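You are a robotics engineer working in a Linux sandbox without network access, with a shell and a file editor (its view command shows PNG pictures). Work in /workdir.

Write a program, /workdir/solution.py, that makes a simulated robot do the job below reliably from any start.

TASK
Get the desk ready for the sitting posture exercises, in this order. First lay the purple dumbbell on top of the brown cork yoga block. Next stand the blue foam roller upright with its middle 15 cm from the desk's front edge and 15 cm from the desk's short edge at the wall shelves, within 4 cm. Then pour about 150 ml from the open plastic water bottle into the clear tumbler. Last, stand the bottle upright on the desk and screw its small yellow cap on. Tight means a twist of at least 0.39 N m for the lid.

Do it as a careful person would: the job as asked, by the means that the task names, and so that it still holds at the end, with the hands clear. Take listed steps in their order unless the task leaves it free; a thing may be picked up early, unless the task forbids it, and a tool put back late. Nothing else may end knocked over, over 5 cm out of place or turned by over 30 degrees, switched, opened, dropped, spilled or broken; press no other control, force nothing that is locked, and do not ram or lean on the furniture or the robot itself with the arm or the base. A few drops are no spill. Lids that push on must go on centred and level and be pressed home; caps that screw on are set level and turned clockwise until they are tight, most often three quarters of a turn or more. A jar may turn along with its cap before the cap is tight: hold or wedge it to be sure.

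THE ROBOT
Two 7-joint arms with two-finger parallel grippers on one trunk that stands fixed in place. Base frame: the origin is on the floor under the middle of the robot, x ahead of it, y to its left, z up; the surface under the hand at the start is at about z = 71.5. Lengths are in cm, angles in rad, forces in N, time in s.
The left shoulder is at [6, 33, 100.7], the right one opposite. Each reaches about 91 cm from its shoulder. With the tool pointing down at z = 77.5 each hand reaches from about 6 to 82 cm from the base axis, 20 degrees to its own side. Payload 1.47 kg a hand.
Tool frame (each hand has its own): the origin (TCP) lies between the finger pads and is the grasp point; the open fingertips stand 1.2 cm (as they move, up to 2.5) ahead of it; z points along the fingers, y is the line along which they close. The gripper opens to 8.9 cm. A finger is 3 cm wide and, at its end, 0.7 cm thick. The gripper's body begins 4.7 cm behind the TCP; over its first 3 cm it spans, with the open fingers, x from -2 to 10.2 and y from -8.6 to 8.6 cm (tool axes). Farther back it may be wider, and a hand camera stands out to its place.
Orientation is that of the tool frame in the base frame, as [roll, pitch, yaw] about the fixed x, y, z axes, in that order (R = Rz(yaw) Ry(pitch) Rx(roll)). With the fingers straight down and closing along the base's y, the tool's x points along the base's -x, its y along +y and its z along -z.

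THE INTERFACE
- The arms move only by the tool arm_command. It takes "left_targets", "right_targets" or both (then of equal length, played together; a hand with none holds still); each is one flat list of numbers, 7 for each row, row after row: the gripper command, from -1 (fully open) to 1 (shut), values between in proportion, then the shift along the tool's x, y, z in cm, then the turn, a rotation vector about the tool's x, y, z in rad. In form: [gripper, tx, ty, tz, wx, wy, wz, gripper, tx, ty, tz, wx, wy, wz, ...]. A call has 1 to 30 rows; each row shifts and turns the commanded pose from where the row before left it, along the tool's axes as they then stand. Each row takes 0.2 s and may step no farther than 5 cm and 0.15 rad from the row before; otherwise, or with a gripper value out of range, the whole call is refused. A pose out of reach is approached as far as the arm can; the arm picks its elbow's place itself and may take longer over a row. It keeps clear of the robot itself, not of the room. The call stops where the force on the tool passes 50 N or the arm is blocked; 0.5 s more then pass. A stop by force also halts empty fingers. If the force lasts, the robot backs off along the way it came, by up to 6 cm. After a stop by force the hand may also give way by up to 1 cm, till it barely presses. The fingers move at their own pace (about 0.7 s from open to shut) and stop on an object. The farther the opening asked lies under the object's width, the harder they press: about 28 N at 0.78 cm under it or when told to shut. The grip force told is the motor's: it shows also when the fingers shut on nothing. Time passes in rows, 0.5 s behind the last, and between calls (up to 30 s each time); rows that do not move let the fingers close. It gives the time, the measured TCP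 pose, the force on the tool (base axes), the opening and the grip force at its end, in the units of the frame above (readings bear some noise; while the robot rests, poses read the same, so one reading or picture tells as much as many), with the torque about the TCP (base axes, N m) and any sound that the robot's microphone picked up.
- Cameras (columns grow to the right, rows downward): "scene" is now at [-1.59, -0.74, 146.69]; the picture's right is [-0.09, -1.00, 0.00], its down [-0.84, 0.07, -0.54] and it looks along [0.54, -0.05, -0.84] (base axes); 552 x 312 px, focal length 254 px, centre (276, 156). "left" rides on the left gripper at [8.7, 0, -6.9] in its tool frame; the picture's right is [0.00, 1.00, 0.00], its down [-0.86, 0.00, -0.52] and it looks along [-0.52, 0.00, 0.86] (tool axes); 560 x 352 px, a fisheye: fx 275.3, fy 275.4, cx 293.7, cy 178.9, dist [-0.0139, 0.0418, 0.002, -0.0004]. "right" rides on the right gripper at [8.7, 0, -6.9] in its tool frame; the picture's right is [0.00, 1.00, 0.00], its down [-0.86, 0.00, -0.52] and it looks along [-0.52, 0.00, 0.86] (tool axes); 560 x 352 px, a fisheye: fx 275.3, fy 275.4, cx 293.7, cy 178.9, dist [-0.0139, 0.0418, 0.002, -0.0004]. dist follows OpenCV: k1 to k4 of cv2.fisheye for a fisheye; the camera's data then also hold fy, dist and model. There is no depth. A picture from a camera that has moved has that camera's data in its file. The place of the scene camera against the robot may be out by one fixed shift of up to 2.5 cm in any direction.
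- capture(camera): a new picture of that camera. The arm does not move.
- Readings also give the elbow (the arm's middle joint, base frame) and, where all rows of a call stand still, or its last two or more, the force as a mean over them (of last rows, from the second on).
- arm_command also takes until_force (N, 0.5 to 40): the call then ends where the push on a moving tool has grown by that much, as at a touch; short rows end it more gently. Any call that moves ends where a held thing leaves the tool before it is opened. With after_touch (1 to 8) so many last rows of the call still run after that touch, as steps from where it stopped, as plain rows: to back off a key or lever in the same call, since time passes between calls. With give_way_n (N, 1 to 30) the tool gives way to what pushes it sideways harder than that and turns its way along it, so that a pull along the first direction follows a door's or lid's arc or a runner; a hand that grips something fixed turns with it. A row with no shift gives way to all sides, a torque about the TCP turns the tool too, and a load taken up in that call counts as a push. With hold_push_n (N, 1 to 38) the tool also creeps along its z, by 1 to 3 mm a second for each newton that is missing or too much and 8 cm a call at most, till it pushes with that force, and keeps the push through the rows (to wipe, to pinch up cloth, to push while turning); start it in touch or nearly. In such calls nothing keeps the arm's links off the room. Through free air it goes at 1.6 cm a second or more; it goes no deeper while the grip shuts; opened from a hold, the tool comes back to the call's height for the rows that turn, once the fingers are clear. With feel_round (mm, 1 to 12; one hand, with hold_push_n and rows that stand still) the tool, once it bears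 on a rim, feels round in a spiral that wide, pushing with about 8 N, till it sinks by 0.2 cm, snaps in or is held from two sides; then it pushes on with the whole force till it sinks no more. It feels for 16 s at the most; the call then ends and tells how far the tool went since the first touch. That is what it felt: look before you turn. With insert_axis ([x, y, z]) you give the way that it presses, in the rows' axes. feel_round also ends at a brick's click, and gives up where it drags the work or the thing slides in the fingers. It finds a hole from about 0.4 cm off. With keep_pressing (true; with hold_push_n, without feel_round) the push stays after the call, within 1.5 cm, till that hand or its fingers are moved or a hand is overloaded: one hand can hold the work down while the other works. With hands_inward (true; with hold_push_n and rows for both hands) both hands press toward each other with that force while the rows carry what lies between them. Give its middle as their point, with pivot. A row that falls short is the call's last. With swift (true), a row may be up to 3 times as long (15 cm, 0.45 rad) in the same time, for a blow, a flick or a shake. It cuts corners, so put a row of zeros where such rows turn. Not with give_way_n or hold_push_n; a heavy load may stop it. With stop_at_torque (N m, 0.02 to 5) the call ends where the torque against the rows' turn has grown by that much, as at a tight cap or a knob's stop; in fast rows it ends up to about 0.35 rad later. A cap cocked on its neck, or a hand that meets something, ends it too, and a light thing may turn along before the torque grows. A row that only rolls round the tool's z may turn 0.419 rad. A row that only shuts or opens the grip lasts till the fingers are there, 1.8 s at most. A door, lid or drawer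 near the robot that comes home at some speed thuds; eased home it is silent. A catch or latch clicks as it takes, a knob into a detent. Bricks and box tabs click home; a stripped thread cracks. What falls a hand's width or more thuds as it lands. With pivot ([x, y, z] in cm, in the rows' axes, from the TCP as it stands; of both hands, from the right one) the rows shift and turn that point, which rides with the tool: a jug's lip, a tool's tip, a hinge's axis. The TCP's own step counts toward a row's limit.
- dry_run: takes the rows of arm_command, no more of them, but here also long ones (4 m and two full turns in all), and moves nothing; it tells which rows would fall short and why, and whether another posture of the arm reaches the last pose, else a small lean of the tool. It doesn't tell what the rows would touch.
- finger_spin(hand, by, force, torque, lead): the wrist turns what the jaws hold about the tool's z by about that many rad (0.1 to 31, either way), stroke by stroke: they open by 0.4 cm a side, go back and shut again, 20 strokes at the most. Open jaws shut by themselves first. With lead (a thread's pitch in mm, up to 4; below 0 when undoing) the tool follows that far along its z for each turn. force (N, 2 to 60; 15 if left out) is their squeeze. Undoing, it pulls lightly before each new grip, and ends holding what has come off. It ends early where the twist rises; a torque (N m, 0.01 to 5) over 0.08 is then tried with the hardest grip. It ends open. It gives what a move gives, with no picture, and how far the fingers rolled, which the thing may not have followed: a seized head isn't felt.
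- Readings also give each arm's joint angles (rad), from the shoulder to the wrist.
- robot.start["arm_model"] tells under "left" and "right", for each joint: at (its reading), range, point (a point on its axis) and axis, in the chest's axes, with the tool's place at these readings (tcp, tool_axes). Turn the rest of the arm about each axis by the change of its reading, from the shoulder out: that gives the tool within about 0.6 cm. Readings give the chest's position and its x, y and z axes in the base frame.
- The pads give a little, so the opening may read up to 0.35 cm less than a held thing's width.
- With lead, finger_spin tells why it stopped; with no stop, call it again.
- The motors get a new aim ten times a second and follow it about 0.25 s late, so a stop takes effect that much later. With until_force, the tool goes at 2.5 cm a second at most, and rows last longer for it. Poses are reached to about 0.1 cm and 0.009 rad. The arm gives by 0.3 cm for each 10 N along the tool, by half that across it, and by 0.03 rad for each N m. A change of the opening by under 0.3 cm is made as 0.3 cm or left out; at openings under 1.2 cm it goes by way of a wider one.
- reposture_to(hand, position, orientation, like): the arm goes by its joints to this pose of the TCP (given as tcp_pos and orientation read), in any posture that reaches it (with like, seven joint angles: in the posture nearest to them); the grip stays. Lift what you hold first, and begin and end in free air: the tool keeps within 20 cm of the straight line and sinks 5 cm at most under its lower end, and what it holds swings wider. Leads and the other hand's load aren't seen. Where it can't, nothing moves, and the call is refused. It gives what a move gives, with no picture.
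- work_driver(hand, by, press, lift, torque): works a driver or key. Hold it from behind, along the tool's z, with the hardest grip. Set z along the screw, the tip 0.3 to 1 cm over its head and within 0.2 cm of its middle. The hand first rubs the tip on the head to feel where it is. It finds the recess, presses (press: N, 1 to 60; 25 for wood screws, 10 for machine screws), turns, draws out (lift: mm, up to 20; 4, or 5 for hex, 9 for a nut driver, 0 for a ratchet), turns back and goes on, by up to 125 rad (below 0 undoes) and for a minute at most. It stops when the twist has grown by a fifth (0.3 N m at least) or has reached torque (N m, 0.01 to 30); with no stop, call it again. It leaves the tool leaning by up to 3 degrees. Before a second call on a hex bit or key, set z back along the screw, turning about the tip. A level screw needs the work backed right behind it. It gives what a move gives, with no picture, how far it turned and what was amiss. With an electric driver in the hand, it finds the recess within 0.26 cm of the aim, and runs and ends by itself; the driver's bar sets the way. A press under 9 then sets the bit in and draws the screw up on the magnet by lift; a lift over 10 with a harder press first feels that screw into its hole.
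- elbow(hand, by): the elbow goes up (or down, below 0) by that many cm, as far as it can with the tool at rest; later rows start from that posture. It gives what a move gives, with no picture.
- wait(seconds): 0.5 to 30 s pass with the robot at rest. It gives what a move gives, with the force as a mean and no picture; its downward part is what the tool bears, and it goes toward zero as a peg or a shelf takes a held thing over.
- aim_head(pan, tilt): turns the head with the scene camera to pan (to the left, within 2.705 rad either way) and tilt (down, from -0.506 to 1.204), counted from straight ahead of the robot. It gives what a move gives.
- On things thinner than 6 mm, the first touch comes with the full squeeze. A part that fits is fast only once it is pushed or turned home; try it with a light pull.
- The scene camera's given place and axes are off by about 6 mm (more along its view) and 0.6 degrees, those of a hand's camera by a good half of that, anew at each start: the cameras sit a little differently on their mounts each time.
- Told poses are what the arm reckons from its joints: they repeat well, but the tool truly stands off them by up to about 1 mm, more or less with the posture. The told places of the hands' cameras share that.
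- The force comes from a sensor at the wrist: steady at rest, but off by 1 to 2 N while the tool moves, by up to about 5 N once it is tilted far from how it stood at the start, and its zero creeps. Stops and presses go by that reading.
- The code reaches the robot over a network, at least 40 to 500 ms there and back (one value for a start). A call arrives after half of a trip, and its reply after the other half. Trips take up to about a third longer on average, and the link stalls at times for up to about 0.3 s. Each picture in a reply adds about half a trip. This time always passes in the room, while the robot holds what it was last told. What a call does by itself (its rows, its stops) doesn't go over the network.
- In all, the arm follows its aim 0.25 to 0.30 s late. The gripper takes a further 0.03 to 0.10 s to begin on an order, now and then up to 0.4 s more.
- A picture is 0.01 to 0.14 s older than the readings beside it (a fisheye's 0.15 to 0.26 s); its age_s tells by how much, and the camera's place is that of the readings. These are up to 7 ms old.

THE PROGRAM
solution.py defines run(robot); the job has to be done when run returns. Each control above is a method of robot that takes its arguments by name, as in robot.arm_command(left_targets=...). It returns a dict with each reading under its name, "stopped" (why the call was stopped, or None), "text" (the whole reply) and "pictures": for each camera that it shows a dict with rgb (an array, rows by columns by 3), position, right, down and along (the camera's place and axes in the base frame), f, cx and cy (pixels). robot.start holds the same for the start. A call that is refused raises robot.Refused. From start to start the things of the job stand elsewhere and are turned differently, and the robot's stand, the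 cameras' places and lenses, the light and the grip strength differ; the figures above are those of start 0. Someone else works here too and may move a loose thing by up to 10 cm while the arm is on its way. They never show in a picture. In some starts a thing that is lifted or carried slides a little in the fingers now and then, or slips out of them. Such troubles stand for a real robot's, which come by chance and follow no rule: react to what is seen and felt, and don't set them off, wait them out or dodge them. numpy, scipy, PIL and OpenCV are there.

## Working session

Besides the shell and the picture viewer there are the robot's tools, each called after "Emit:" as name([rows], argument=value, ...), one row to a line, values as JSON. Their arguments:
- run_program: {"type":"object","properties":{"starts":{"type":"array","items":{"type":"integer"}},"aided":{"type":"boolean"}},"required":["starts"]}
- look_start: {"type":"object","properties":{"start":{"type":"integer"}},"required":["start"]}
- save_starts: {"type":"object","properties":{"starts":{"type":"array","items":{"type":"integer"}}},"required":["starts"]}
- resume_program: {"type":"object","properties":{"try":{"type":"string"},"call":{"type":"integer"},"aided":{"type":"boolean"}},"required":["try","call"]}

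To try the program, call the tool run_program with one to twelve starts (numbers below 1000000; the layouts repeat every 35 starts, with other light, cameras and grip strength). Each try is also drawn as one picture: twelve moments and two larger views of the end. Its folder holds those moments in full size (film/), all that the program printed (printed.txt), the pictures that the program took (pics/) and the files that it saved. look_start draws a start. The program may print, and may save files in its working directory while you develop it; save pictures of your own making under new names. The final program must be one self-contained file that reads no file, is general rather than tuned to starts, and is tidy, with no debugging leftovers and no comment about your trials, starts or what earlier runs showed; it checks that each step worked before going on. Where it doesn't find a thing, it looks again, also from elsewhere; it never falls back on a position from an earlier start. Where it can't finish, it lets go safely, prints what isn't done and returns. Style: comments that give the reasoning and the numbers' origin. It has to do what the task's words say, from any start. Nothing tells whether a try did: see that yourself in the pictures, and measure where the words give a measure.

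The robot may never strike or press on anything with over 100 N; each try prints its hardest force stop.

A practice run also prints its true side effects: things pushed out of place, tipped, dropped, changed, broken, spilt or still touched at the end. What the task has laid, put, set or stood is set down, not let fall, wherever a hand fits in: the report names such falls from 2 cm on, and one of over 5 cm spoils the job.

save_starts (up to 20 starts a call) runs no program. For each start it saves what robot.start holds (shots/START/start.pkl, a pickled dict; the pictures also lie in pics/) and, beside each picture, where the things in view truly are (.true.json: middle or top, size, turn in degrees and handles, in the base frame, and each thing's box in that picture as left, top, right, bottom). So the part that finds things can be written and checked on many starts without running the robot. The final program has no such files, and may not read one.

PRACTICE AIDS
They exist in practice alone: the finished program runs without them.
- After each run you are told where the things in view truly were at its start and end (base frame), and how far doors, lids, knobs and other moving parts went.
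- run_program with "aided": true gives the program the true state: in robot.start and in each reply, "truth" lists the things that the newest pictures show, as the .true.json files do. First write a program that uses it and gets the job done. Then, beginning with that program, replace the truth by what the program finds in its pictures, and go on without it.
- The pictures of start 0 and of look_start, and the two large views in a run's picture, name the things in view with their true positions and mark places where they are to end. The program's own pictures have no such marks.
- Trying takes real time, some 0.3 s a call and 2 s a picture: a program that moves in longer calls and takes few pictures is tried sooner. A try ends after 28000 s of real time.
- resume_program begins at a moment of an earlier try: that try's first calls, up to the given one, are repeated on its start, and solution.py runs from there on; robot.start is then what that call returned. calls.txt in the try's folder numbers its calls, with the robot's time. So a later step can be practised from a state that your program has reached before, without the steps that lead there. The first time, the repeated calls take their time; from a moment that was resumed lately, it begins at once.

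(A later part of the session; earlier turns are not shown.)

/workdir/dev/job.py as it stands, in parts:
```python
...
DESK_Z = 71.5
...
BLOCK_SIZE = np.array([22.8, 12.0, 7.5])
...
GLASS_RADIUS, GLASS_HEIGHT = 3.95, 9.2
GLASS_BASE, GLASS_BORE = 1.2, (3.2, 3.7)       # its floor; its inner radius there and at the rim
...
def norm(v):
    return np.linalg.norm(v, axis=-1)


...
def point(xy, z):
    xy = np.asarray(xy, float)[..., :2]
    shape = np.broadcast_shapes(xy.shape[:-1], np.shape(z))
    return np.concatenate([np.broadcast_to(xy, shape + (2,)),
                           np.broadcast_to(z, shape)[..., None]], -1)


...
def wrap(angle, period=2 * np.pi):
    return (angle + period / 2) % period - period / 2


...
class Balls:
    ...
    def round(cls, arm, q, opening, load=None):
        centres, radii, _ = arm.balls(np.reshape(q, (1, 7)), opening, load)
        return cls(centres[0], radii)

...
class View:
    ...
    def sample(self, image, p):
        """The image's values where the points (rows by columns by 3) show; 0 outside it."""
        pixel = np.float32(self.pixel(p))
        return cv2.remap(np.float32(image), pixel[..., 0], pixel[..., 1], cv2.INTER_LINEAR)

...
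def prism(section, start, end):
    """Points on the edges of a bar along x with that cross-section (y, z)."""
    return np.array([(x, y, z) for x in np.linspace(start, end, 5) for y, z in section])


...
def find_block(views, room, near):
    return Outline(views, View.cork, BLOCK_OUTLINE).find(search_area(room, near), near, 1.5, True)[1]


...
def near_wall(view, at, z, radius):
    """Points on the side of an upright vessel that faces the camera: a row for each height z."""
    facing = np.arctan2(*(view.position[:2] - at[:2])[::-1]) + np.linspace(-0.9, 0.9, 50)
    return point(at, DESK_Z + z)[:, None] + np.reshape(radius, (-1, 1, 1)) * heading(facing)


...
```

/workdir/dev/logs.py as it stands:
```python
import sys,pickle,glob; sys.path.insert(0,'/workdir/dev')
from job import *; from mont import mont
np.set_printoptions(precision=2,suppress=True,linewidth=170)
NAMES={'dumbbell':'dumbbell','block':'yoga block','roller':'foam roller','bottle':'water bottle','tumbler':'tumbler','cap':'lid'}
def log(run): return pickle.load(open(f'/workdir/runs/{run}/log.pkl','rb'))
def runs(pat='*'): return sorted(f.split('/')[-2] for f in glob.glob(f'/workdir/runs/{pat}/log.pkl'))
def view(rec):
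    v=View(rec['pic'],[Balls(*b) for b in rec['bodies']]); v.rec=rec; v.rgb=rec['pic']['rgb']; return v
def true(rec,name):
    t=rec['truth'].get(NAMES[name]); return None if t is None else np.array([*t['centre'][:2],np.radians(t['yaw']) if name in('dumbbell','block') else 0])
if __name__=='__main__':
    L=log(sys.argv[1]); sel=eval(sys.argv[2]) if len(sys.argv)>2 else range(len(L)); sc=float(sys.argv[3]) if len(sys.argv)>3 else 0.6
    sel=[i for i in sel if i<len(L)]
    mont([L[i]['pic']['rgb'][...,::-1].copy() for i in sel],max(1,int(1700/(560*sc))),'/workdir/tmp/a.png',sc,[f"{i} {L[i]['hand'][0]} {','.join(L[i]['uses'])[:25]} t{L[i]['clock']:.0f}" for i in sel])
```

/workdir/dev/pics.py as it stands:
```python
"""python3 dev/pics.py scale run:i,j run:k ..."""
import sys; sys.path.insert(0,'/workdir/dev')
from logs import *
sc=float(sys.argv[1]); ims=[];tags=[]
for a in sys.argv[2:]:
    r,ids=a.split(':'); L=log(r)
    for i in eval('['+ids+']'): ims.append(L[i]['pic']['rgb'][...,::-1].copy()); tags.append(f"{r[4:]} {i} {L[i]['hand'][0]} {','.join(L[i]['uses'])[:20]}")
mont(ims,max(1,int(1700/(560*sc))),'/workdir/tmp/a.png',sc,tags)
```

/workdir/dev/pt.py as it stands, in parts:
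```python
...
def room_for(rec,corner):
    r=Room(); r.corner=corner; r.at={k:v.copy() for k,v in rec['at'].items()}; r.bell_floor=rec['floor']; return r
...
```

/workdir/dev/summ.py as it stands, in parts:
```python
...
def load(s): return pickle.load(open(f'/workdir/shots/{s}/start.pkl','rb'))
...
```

View /workdir/tmp/a.png

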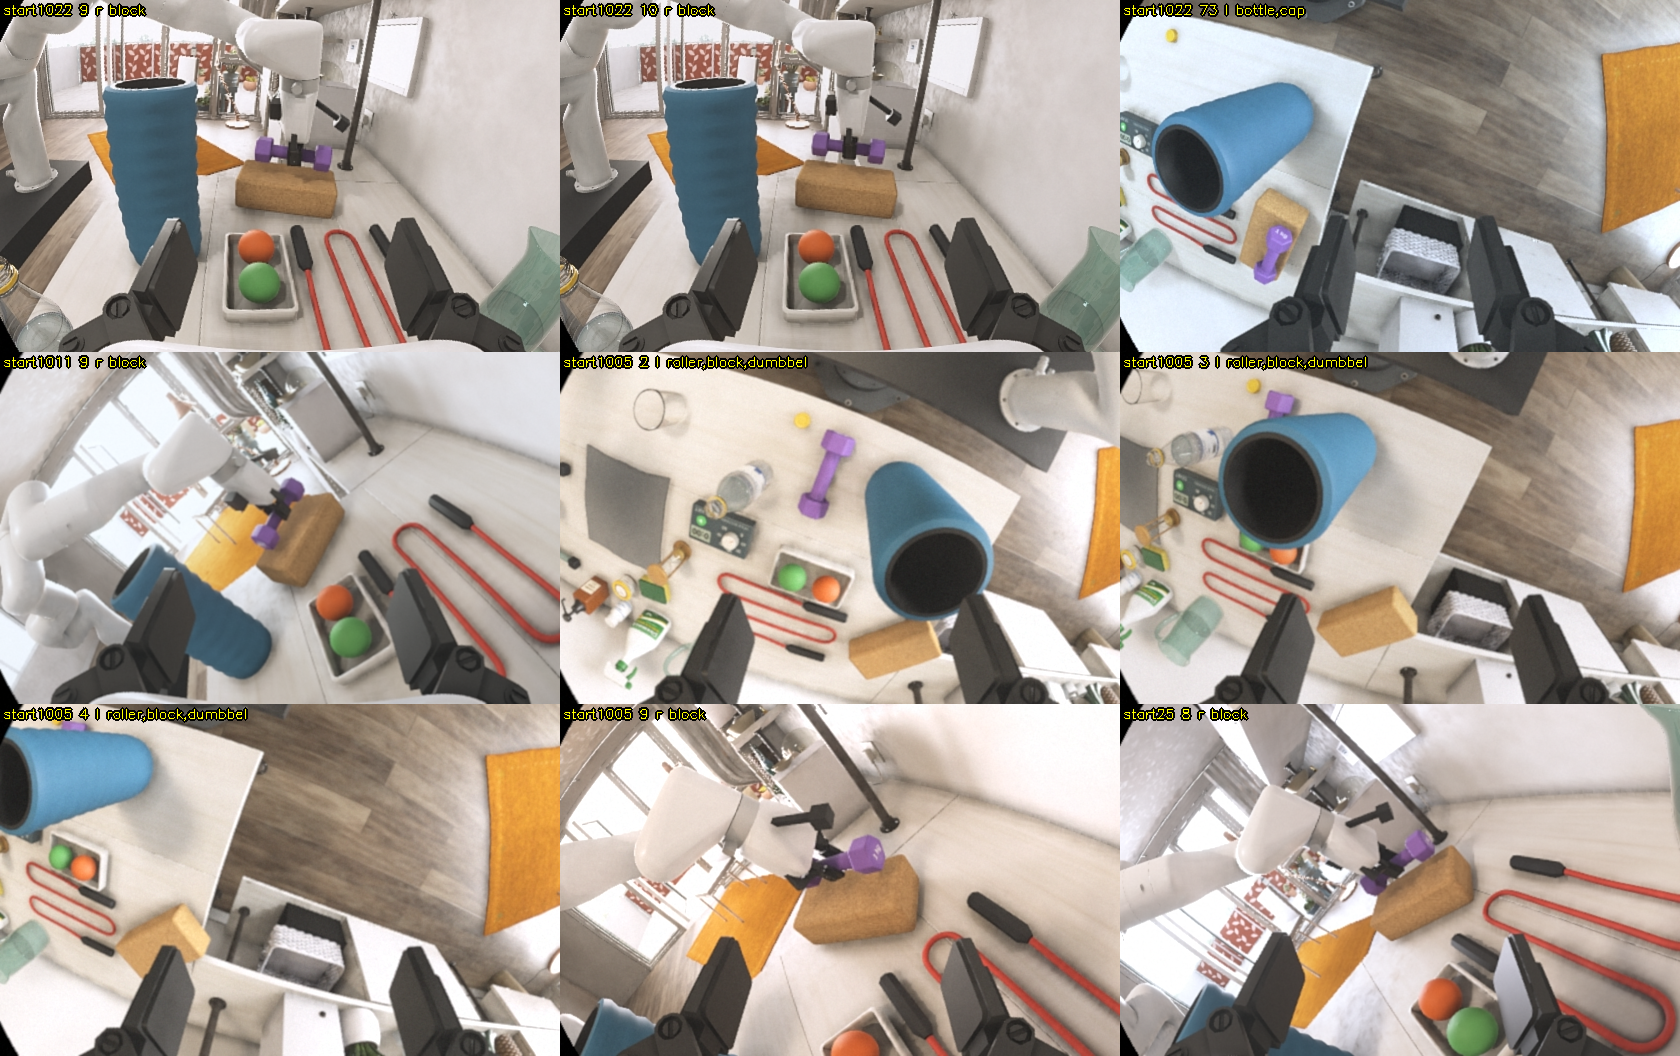

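```bash
cd /workdir/dev; cat > t22.py <<'E'
from logs import *
import job as J
from pt import room_for
from multiprocessing import Pool
def outline(c):
    hx,hy,h=BLOCK_SIZE[0]/2,BLOCK_SIZE[1]/2,BLOCK_SIZE[2]
    return [prism([(y*(hy-c),z) for y in (-1,0,1) for z in (c,h-c)],-hx+c,hx-c)]
def one(run):
    L=log(run); out=[]
    if len(L)<12: return out
    n=5 if run>='033' else 4
    sets=[('survey',L[:n],None)]
    for r in L[n:]:
        if r['uses']==['block'] and r['hand']=='right' and r['held']:
            sets.append(('watch',[r],r['at']['block']))
            nxt=next((x for x in L[r['i']+1:r['i']+3] if x['hand']=='left' and not x['held']),None)
            if nxt: sets+= [('after',[nxt],r['at']['block']),('both',[r,nxt],r['at']['block'])]
    for tag,recs,near in sets:
        V=[view(x) for x in recs]; room=room_for(L[n+1],L[n+1]['corner']); tr=next(true(x,'block') for x in L if true(x,'block') is not None)
        for c in (0,0.2,0.35,0.5):
            J.BLOCK_OUTLINE=outline(c); at=find_block(V,room,near)
            out.append((tag,c,run,None if at is None else np.r_[at[:2]-tr[:2],np.degrees(wrap(at[2]-tr[2],np.pi))]))
    return out
if __name__=='__main__':
    cv2.setNumThreads(1)
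    with Pool(2) as p: R=sum(p.map(one,runs('03[023]*')),[])
    for key in sorted({r[:2] for r in R}):
        rs=[r for r in R if r[:2]==key]; E=np.array([r[3] for r in rs if r[3] is not None]); d=norm(E[:,:2])
        print(key,len(rs),'none',len(rs)-len(E),'mean',E.mean(0),'sd',E.std(0),'med %.2f max %.2f'%(np.median(d),d.max()),'yawmax %.1f'%np.abs(E[:,2]).max())
E
time python3 t22.py; cd ..; python3 dev/pics.py 0.75 033_start1022:11 033_start1011:10 033_start1005:10 033_start1000:10 033_start1024:10 033_start1016:10 033_start1003:10 033_start33:10
```

```text
('after', 0) 32 none 7 mean [-0.14 -0.64 -2.81] sd [ 1.06  2.83 13.78] med 0.52 max 14.11 yawmax 70.2
('after', 0.2) 32 none 5 mean [0.06 0.01 0.04] sd [0.34 0.29 0.51] med 0.33 max 1.01 yawmax 1.1
('after', 0.35) 32 none 3 mean [ 0.12 -0.17 -0.03] sd [0.29 0.41 0.49] med 0.33 max 1.42 yawmax 1.1
('after', 0.5) 32 none 3 mean [ 0.31 -0.31  0.01] sd [0.37 0.48 0.59] med 0.48 max 1.71 yawmax 1.4
('both', 0) 32 none 5 mean [-0.17  0.21  0.04] sd [0.36 0.37 0.53] med 0.49 max 1.42 yawmax 1.5
('both', 0.2) 32 none 4 mean [ 0.03  0.04 -0.06] sd [0.32 0.31 0.5 ] med 0.28 max 1.08 yawmax 0.9
('both', 0.35) 32 none 1 mean [ 0.08 -0.04 -0.05] sd [0.32 0.26 0.47] med 0.32 max 0.93 yawmax 1.1
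('both', 0.5) 32 none 1 mean [ 0.18 -0.15 -0.13] sd [0.32 0.31 0.76] med 0.39 max 0.95 yawmax 2.3
('survey', 0) 31 none 0 mean [ 0.39  0.03 -0.2 ] sd [0.62 0.46 2.12] med 0.81 max 1.94 yawmax 4.3
('survey', 0.2) 31 none 0 mean [ 0.13 -0.09 -0.28] sd [0.5  0.42 1.66] med 0.59 max 1.71 yawmax 4.3
('survey', 0.35) 31 none 0 mean [ 0.02 -0.14 -0.04] sd [0.42 0.38 0.8 ] med 0.50 max 1.38 yawmax 1.9
('survey', 0.5) 31 none 0 mean [-0.04 -0.21 -0.17] sd [0.46 0.35 0.6 ] med 0.49 max 1.48 yawmax 1.6
('watch', 0) 32 none 0 mean [0.03 1.21 0.6 ] sd [0.41 0.68 1.89] med 1.24 max 2.57 yawmax 4.6
('watch', 0.2) 32 none 0 mean [-0.    0.76  0.39] sd [0.37 0.6  1.12] med 0.81 max 2.06 yawmax 2.4
('watch', 0.35) 32 none 0 mean [-0.04  0.43  0.35] sd [0.34 0.6  0.86] med 0.66 max 1.68 yawmax 2.0
('watch', 0.5) 32 none 0 mean [-0.02  0.17  0.03] sd [0.35 0.6  0.56] med 0.50 max 1.53 yawmax 1.3
real	0m51.240s
user	1m33.076s
sys	0m3.253s
```

View /workdir/tmp/a.png

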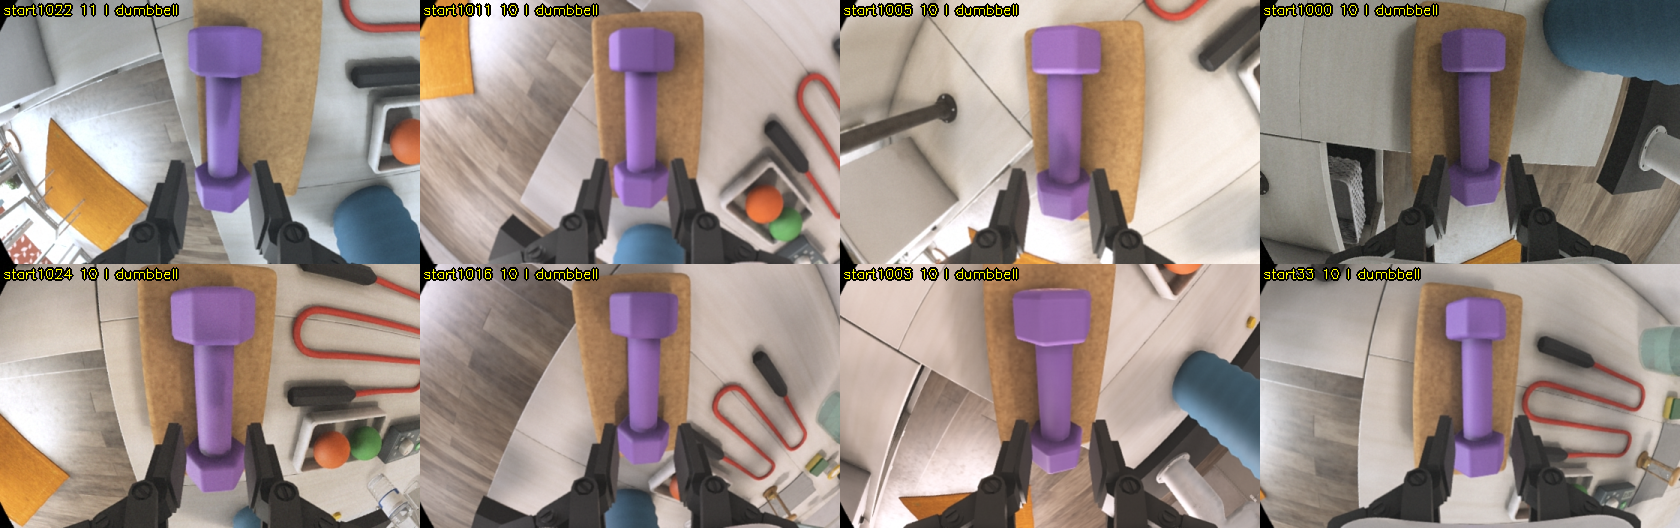

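```bash
cd /workdir; grep -E 'tilt [0-9]|weight' runs/033_start1003/say.txt | tail -32; grep -E 'tilt [0-9]' runs/033_start1024/say.txt | tail -22; python3 dev/pics.py 1 033_start1003:38,40,42,44,46,48
```

```text
[23] faces rolled 0 true tilt 0 # 5 
[56] weight 9.73 width 2.83 
[60] weight 9.58 width 2.83 
[65] weight 9.59 width 2.83 
[105] weight 6.45 width 1.89 
[108] weight 6.32 width 1.89 
[111] weight 6.22 width 1.89 
[114] weight 6.33 width 1.89 
[117] weight 6.14 width 1.89 
[187] weight 3.12 width 6.01 
[207] tilt 80.8 ml 0 flow 0.0 level [6.82 0.01] # 37
[208] tilt 81.9 ml 0 flow 0.0 level [6.78 0.01] # 38
[210] tilt 83.1 ml 0 flow 0.0 level [8.1  0.01] # 39
[211] tilt 84.2 ml 0 flow 0.0 level [0.86 0.01] # 40
[212] tilt 85.4 ml 0 flow 0.0 level [0.94 0.02] # 41
[214] tilt 86.5 ml 0 flow 0.0 level [1.9  0.02] # 42
[215] tilt 87.6 ml 0 flow 0.0 level [2.58 0.02] # 43
[217] tilt 88.8 ml 0 flow 0.0 level [3.1  0.02] # 44
[218] tilt 89.9 ml 0 flow 0.0 level [3.82 0.02] # 45
[219] tilt 91.1 ml 0 flow 0.0 level [4.62 0.02] # 46
[221] tilt 92.2 ml 161 flow 124.0 level [5.18 0.03] # 47
[224] tilt 92.2 ml 169 flow None level [5.38 0.03] # 48
[27] faces rolled 0 true tilt 0 # 5 
[221] tilt 71.9 ml 0 flow 0.0 level [8.06 0.  ] # 41
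[222] tilt 73.0 ml 0 flow 0.0 level [8.3  0.01] # 42
[224] tilt 74.2 ml 0 flow 0.0 level [2.7  0.01] # 43
[225] tilt 75.3 ml 0 flow 0.0 level [8.3  0.01] # 44
[227] tilt 76.5 ml 0 flow 0.0 level [1.1  0.01] # 45
[229] tilt 77.6 ml 0 flow 0.0 level [1.06 0.01] # 46
[230] tilt 78.8 ml 0 flow 0.0 level [8.26 0.01] # 47
[232] tilt 79.9 ml 0 flow 0.0 level [0.82 0.01] # 48
[234] tilt 81.0 ml 0 flow 0.0 level [1.34 0.01] # 49
[235] tilt 82.2 ml 15 flow 9.6 level [1.58 0.05] # 50
[237] tilt 83.3 ml 40 flow 15.2 level [2.18 0.06] # 51
[238] tilt 84.5 ml 67 flow 17.2 level [2.86 0.06] # 52
[240] tilt 84.5 ml 90 flow 14.2 level [3.42 0.07] # 53
[242] tilt 85.6 ml 106 flow 9.5 level [3.82 0.06] # 54
[243] tilt 86.6 ml 124 flow 10.5 level [4.26 0.07] # 55
[245] tilt 86.6 ml 140 flow 10.1 level [4.66 0.07] # 56
[249] tilt 86.6 ml 145 flow None level [4.78 0.07] # 57
```

View /workdir/tmp/a.png

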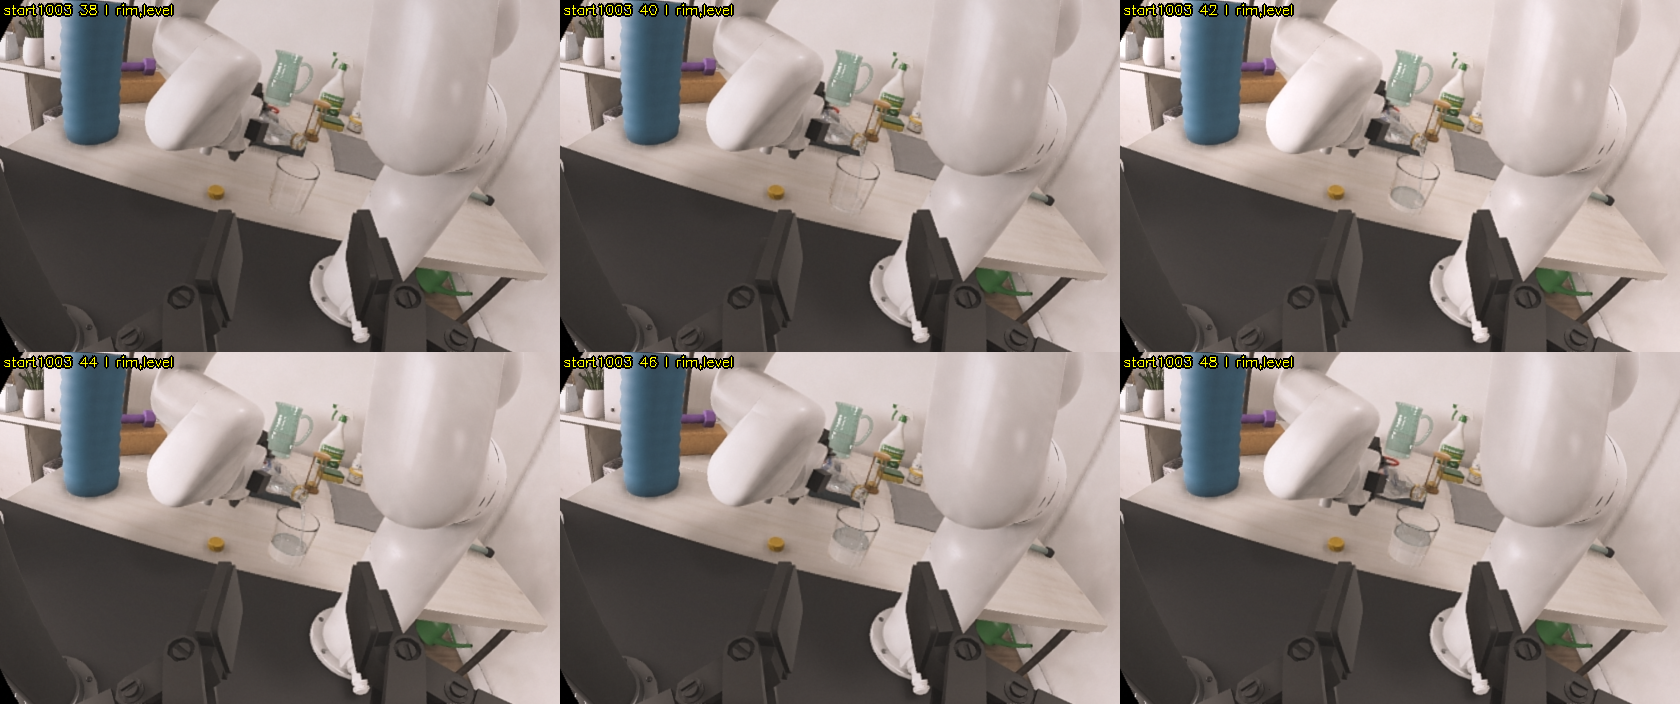

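```bash
cd /workdir/dev; cat > t23.py <<'E'
from logs import *
from multiprocessing import Pool
z = np.arange(GLASS_BASE - 0.9, GLASS_HEIGHT - 0.6, 0.04)
def prof(v,at):
    radius = np.interp(z, (GLASS_BASE, GLASS_HEIGHT), GLASS_BORE); P=near_wall(v, at, z, radius)
    return np.array([v.sample(im,P).mean(1) for im in (v.redness,v.blueness,np.log(v.light))])
def one(run):
    L=log(run); R=[r for r in L if 'level' in r['uses']]
    if not R: return None
    at=R[0]['at']['tumbler']; e=L[R[0]['i']-1]; assert 'rim' in e['uses']
    v=view(e); d=v.position-point(at,DESK_Z+4)
    return run,prof(v,at),np.array([prof(view(r),at) for r in R]),[r['tilt'] for r in R],norm(d),np.arcsin(d[2]/norm(d))
if __name__=='__main__':
    cv2.setNumThreads(1)
    with Pool(2) as p: D=[d for d in p.map(one,runs('03*')) if d]
    pickle.dump((z,D),open('/workdir/tmp/prof.pkl','wb'))
E
python3 t23.py; cat > t24.py <<'E'
import pickle,numpy as np,cv2,sys
z,D=pickle.load(open('/workdir/tmp/prof.pkl','rb'))
tiles=[]
for run,e,P,t,d,s in D:
    ims=[]
    for k,sc in ((0,0.06),(1,0.06),(2,0.3)):
        a=(P[:,k]-e[k]).T[::-1]; ims.append(cv2.resize(np.uint8(np.clip(128+127*a/sc,0,255)),(66,208),interpolation=cv2.INTER_NEAREST))
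    im=np.hstack([np.pad(i,((14,2),(0,2))) for i in ims]); im=np.pad(im,((0,0),(0,6)))
    cv2.putText(im,f'{run[2:].replace("start","")} d{d:.0f} s{s:.2f}',(2,11),0,0.42,255); tiles.append(im)
tiles+= [0*tiles[0]]*(-len(tiles)%8)
cv2.imwrite('/workdir/tmp/a.png',np.vstack([np.hstack(tiles[i:i+8]) for i in range(0,len(tiles),8)]))
E
python3 t24.py
```

```text
(no output)
```

View /workdir/tmp/a.png

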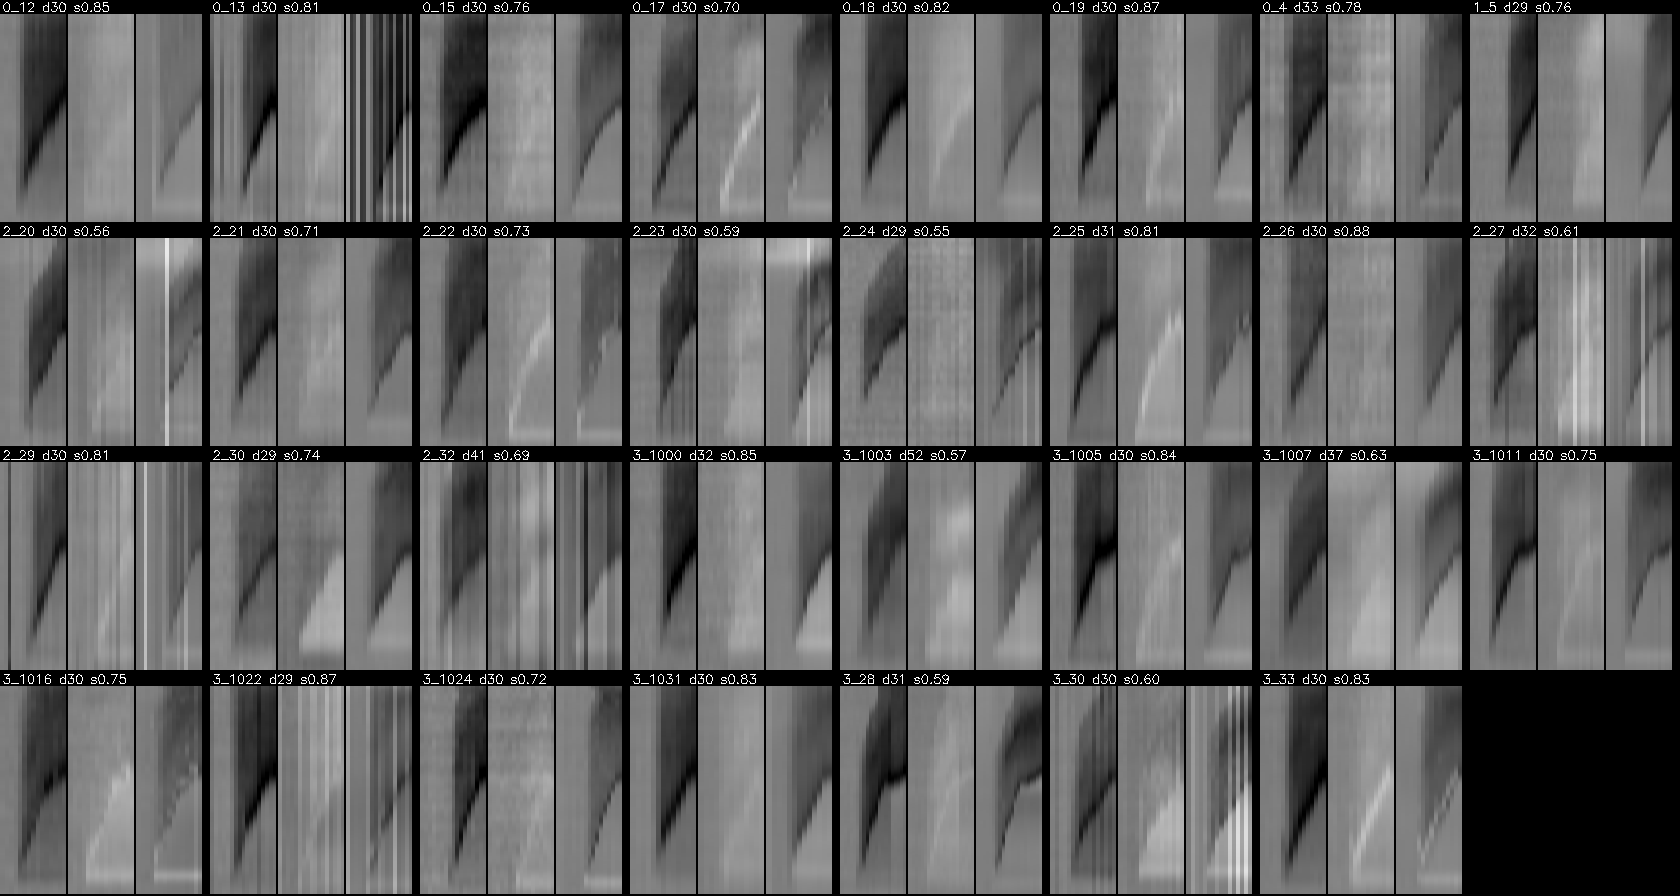

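```bash
cd /workdir/dev; cat > t25.py <<'E'
import pickle,numpy as np
from scipy import ndimage as nd
np.set_printoptions(precision=3,suppress=True,linewidth=200)
z,D=pickle.load(open('/workdir/tmp/prof.pkl','rb'))
def det(e,P,w,sig,diff,lo=1.4,hi=7.5):
    a=(P[:,0]-diff*e[0])+w*(P[:,2]-diff*e[2]); d=-nd.gaussian_filter1d(a,sig,axis=1,order=1,mode='nearest')/0.04*(sig*0.04*2.5)
    m=(z>lo)&(z<hi); d=d[:,m]; return z[m][d.argmax(1)],d.max(1)
ref={r[0]:det(r[1],r[2],0,4,0,0.7,8.6) for r in D}
for w,sig,diff in [(0,4,0),(0,4,1),(0,7,1),(0.1,4,1),(0.1,7,1),(0.15,6,1),(0.25,6,1),(0.1,10,1)]:
    S=[];N=[];E=[];F=[]
    for run,e,P,t,d,s in D:
        zz,q=det(e,P,w,sig,diff); z0,q0=ref[run]
        # water is there from the last frame backward while the level falls steadily
        k=len(z0)-1
        while k>0 and 1.7<z0[k-1]<=z0[k]+0.1 and z0[k]-z0[k-1]<1.3 and q0[k-1]>0.006: k-=1
        S.append((q[k:].min(),run)); E.append((np.abs(zz-z0)[k:].max(),run)); F.append((zz-z0)[-1])
        if k>2: N.append((q[:k-2].max(),run))
    f=lambda x:[(round(float(a),4),b[2:].replace('start','')) for a,b in x]
    print((w,sig,diff),'sig',f(sorted(S)[:3]),'noise',f(sorted(N)[-3:]),'err',f(sorted(E)[-2:]),'final %.3f %.3f'%(np.mean(F),np.std(F)))
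E
python3 t25.py
```

```text
(0, 4, 0) sig [(0.0078, '3_1003'), (0.0097, '3_1000'), (0.0103, '2_32')] noise [(0.0044, '3_1000'), (0.0046, '0_4'), (0.0067, '0_13')] err [(0.0, '3_30'), (0.0, '3_33')] final 0.000 0.000
(0, 4, 1) sig [(0.0084, '3_1003'), (0.01, '3_1000'), (0.0101, '2_32')] noise [(0.0043, '0_4'), (0.0045, '0_15'), (0.0065, '0_13')] err [(0.12, '3_1003'), (0.16, '3_1000')] final -0.008 0.016
(0, 7, 1) sig [(0.0133, '3_1003'), (0.0141, '2_20'), (0.0151, '2_32')] noise [(0.0052, '3_1007'), (0.0053, '3_33'), (0.0109, '0_13')] err [(0.12, '3_1000'), (0.12, '3_1003')] final -0.039 0.024
(0.1, 4, 1) sig [(0.0128, '2_22'), (0.0141, '2_20'), (0.0158, '3_1003')] noise [(0.0042, '3_1024'), (0.0043, '2_30'), (0.0064, '0_13')] err [(0.12, '3_1003'), (0.16, '2_20')] final 0.005 0.035
(0.1, 7, 1) sig [(0.018, '2_22'), (0.0189, '2_20'), (0.0215, '3_1016')] noise [(0.0045, '3_1024'), (0.0064, '3_33'), (0.0108, '0_13')] err [(0.12, '3_1003'), (0.12, '3_33')] final -0.036 0.033
(0.15, 6, 1) sig [(0.0156, '2_22'), (0.0203, '2_20'), (0.0226, '3_1016')] noise [(0.0044, '0_4'), (0.0063, '3_33'), (0.0095, '0_13')] err [(0.16, '3_1003'), (0.16, '3_33')] final -0.019 0.042
(0.25, 6, 1) sig [(0.0219, '2_22'), (0.0237, '3_1016'), (0.0256, '2_20')] noise [(0.0058, '2_24'), (0.0076, '3_33'), (0.0094, '0_13')] err [(0.2, '3_33'), (0.92, '2_22')] final -0.017 0.045
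(0.1, 10, 1) sig [(0.0211, '2_22'), (0.0218, '2_20'), (0.0236, '3_1016')] noise [(0.005, '0_12'), (0.0079, '3_33'), (0.013, '0_13')] err [(0.2, '2_26'), (0.2, '3_33')] final -0.083 0.039
```

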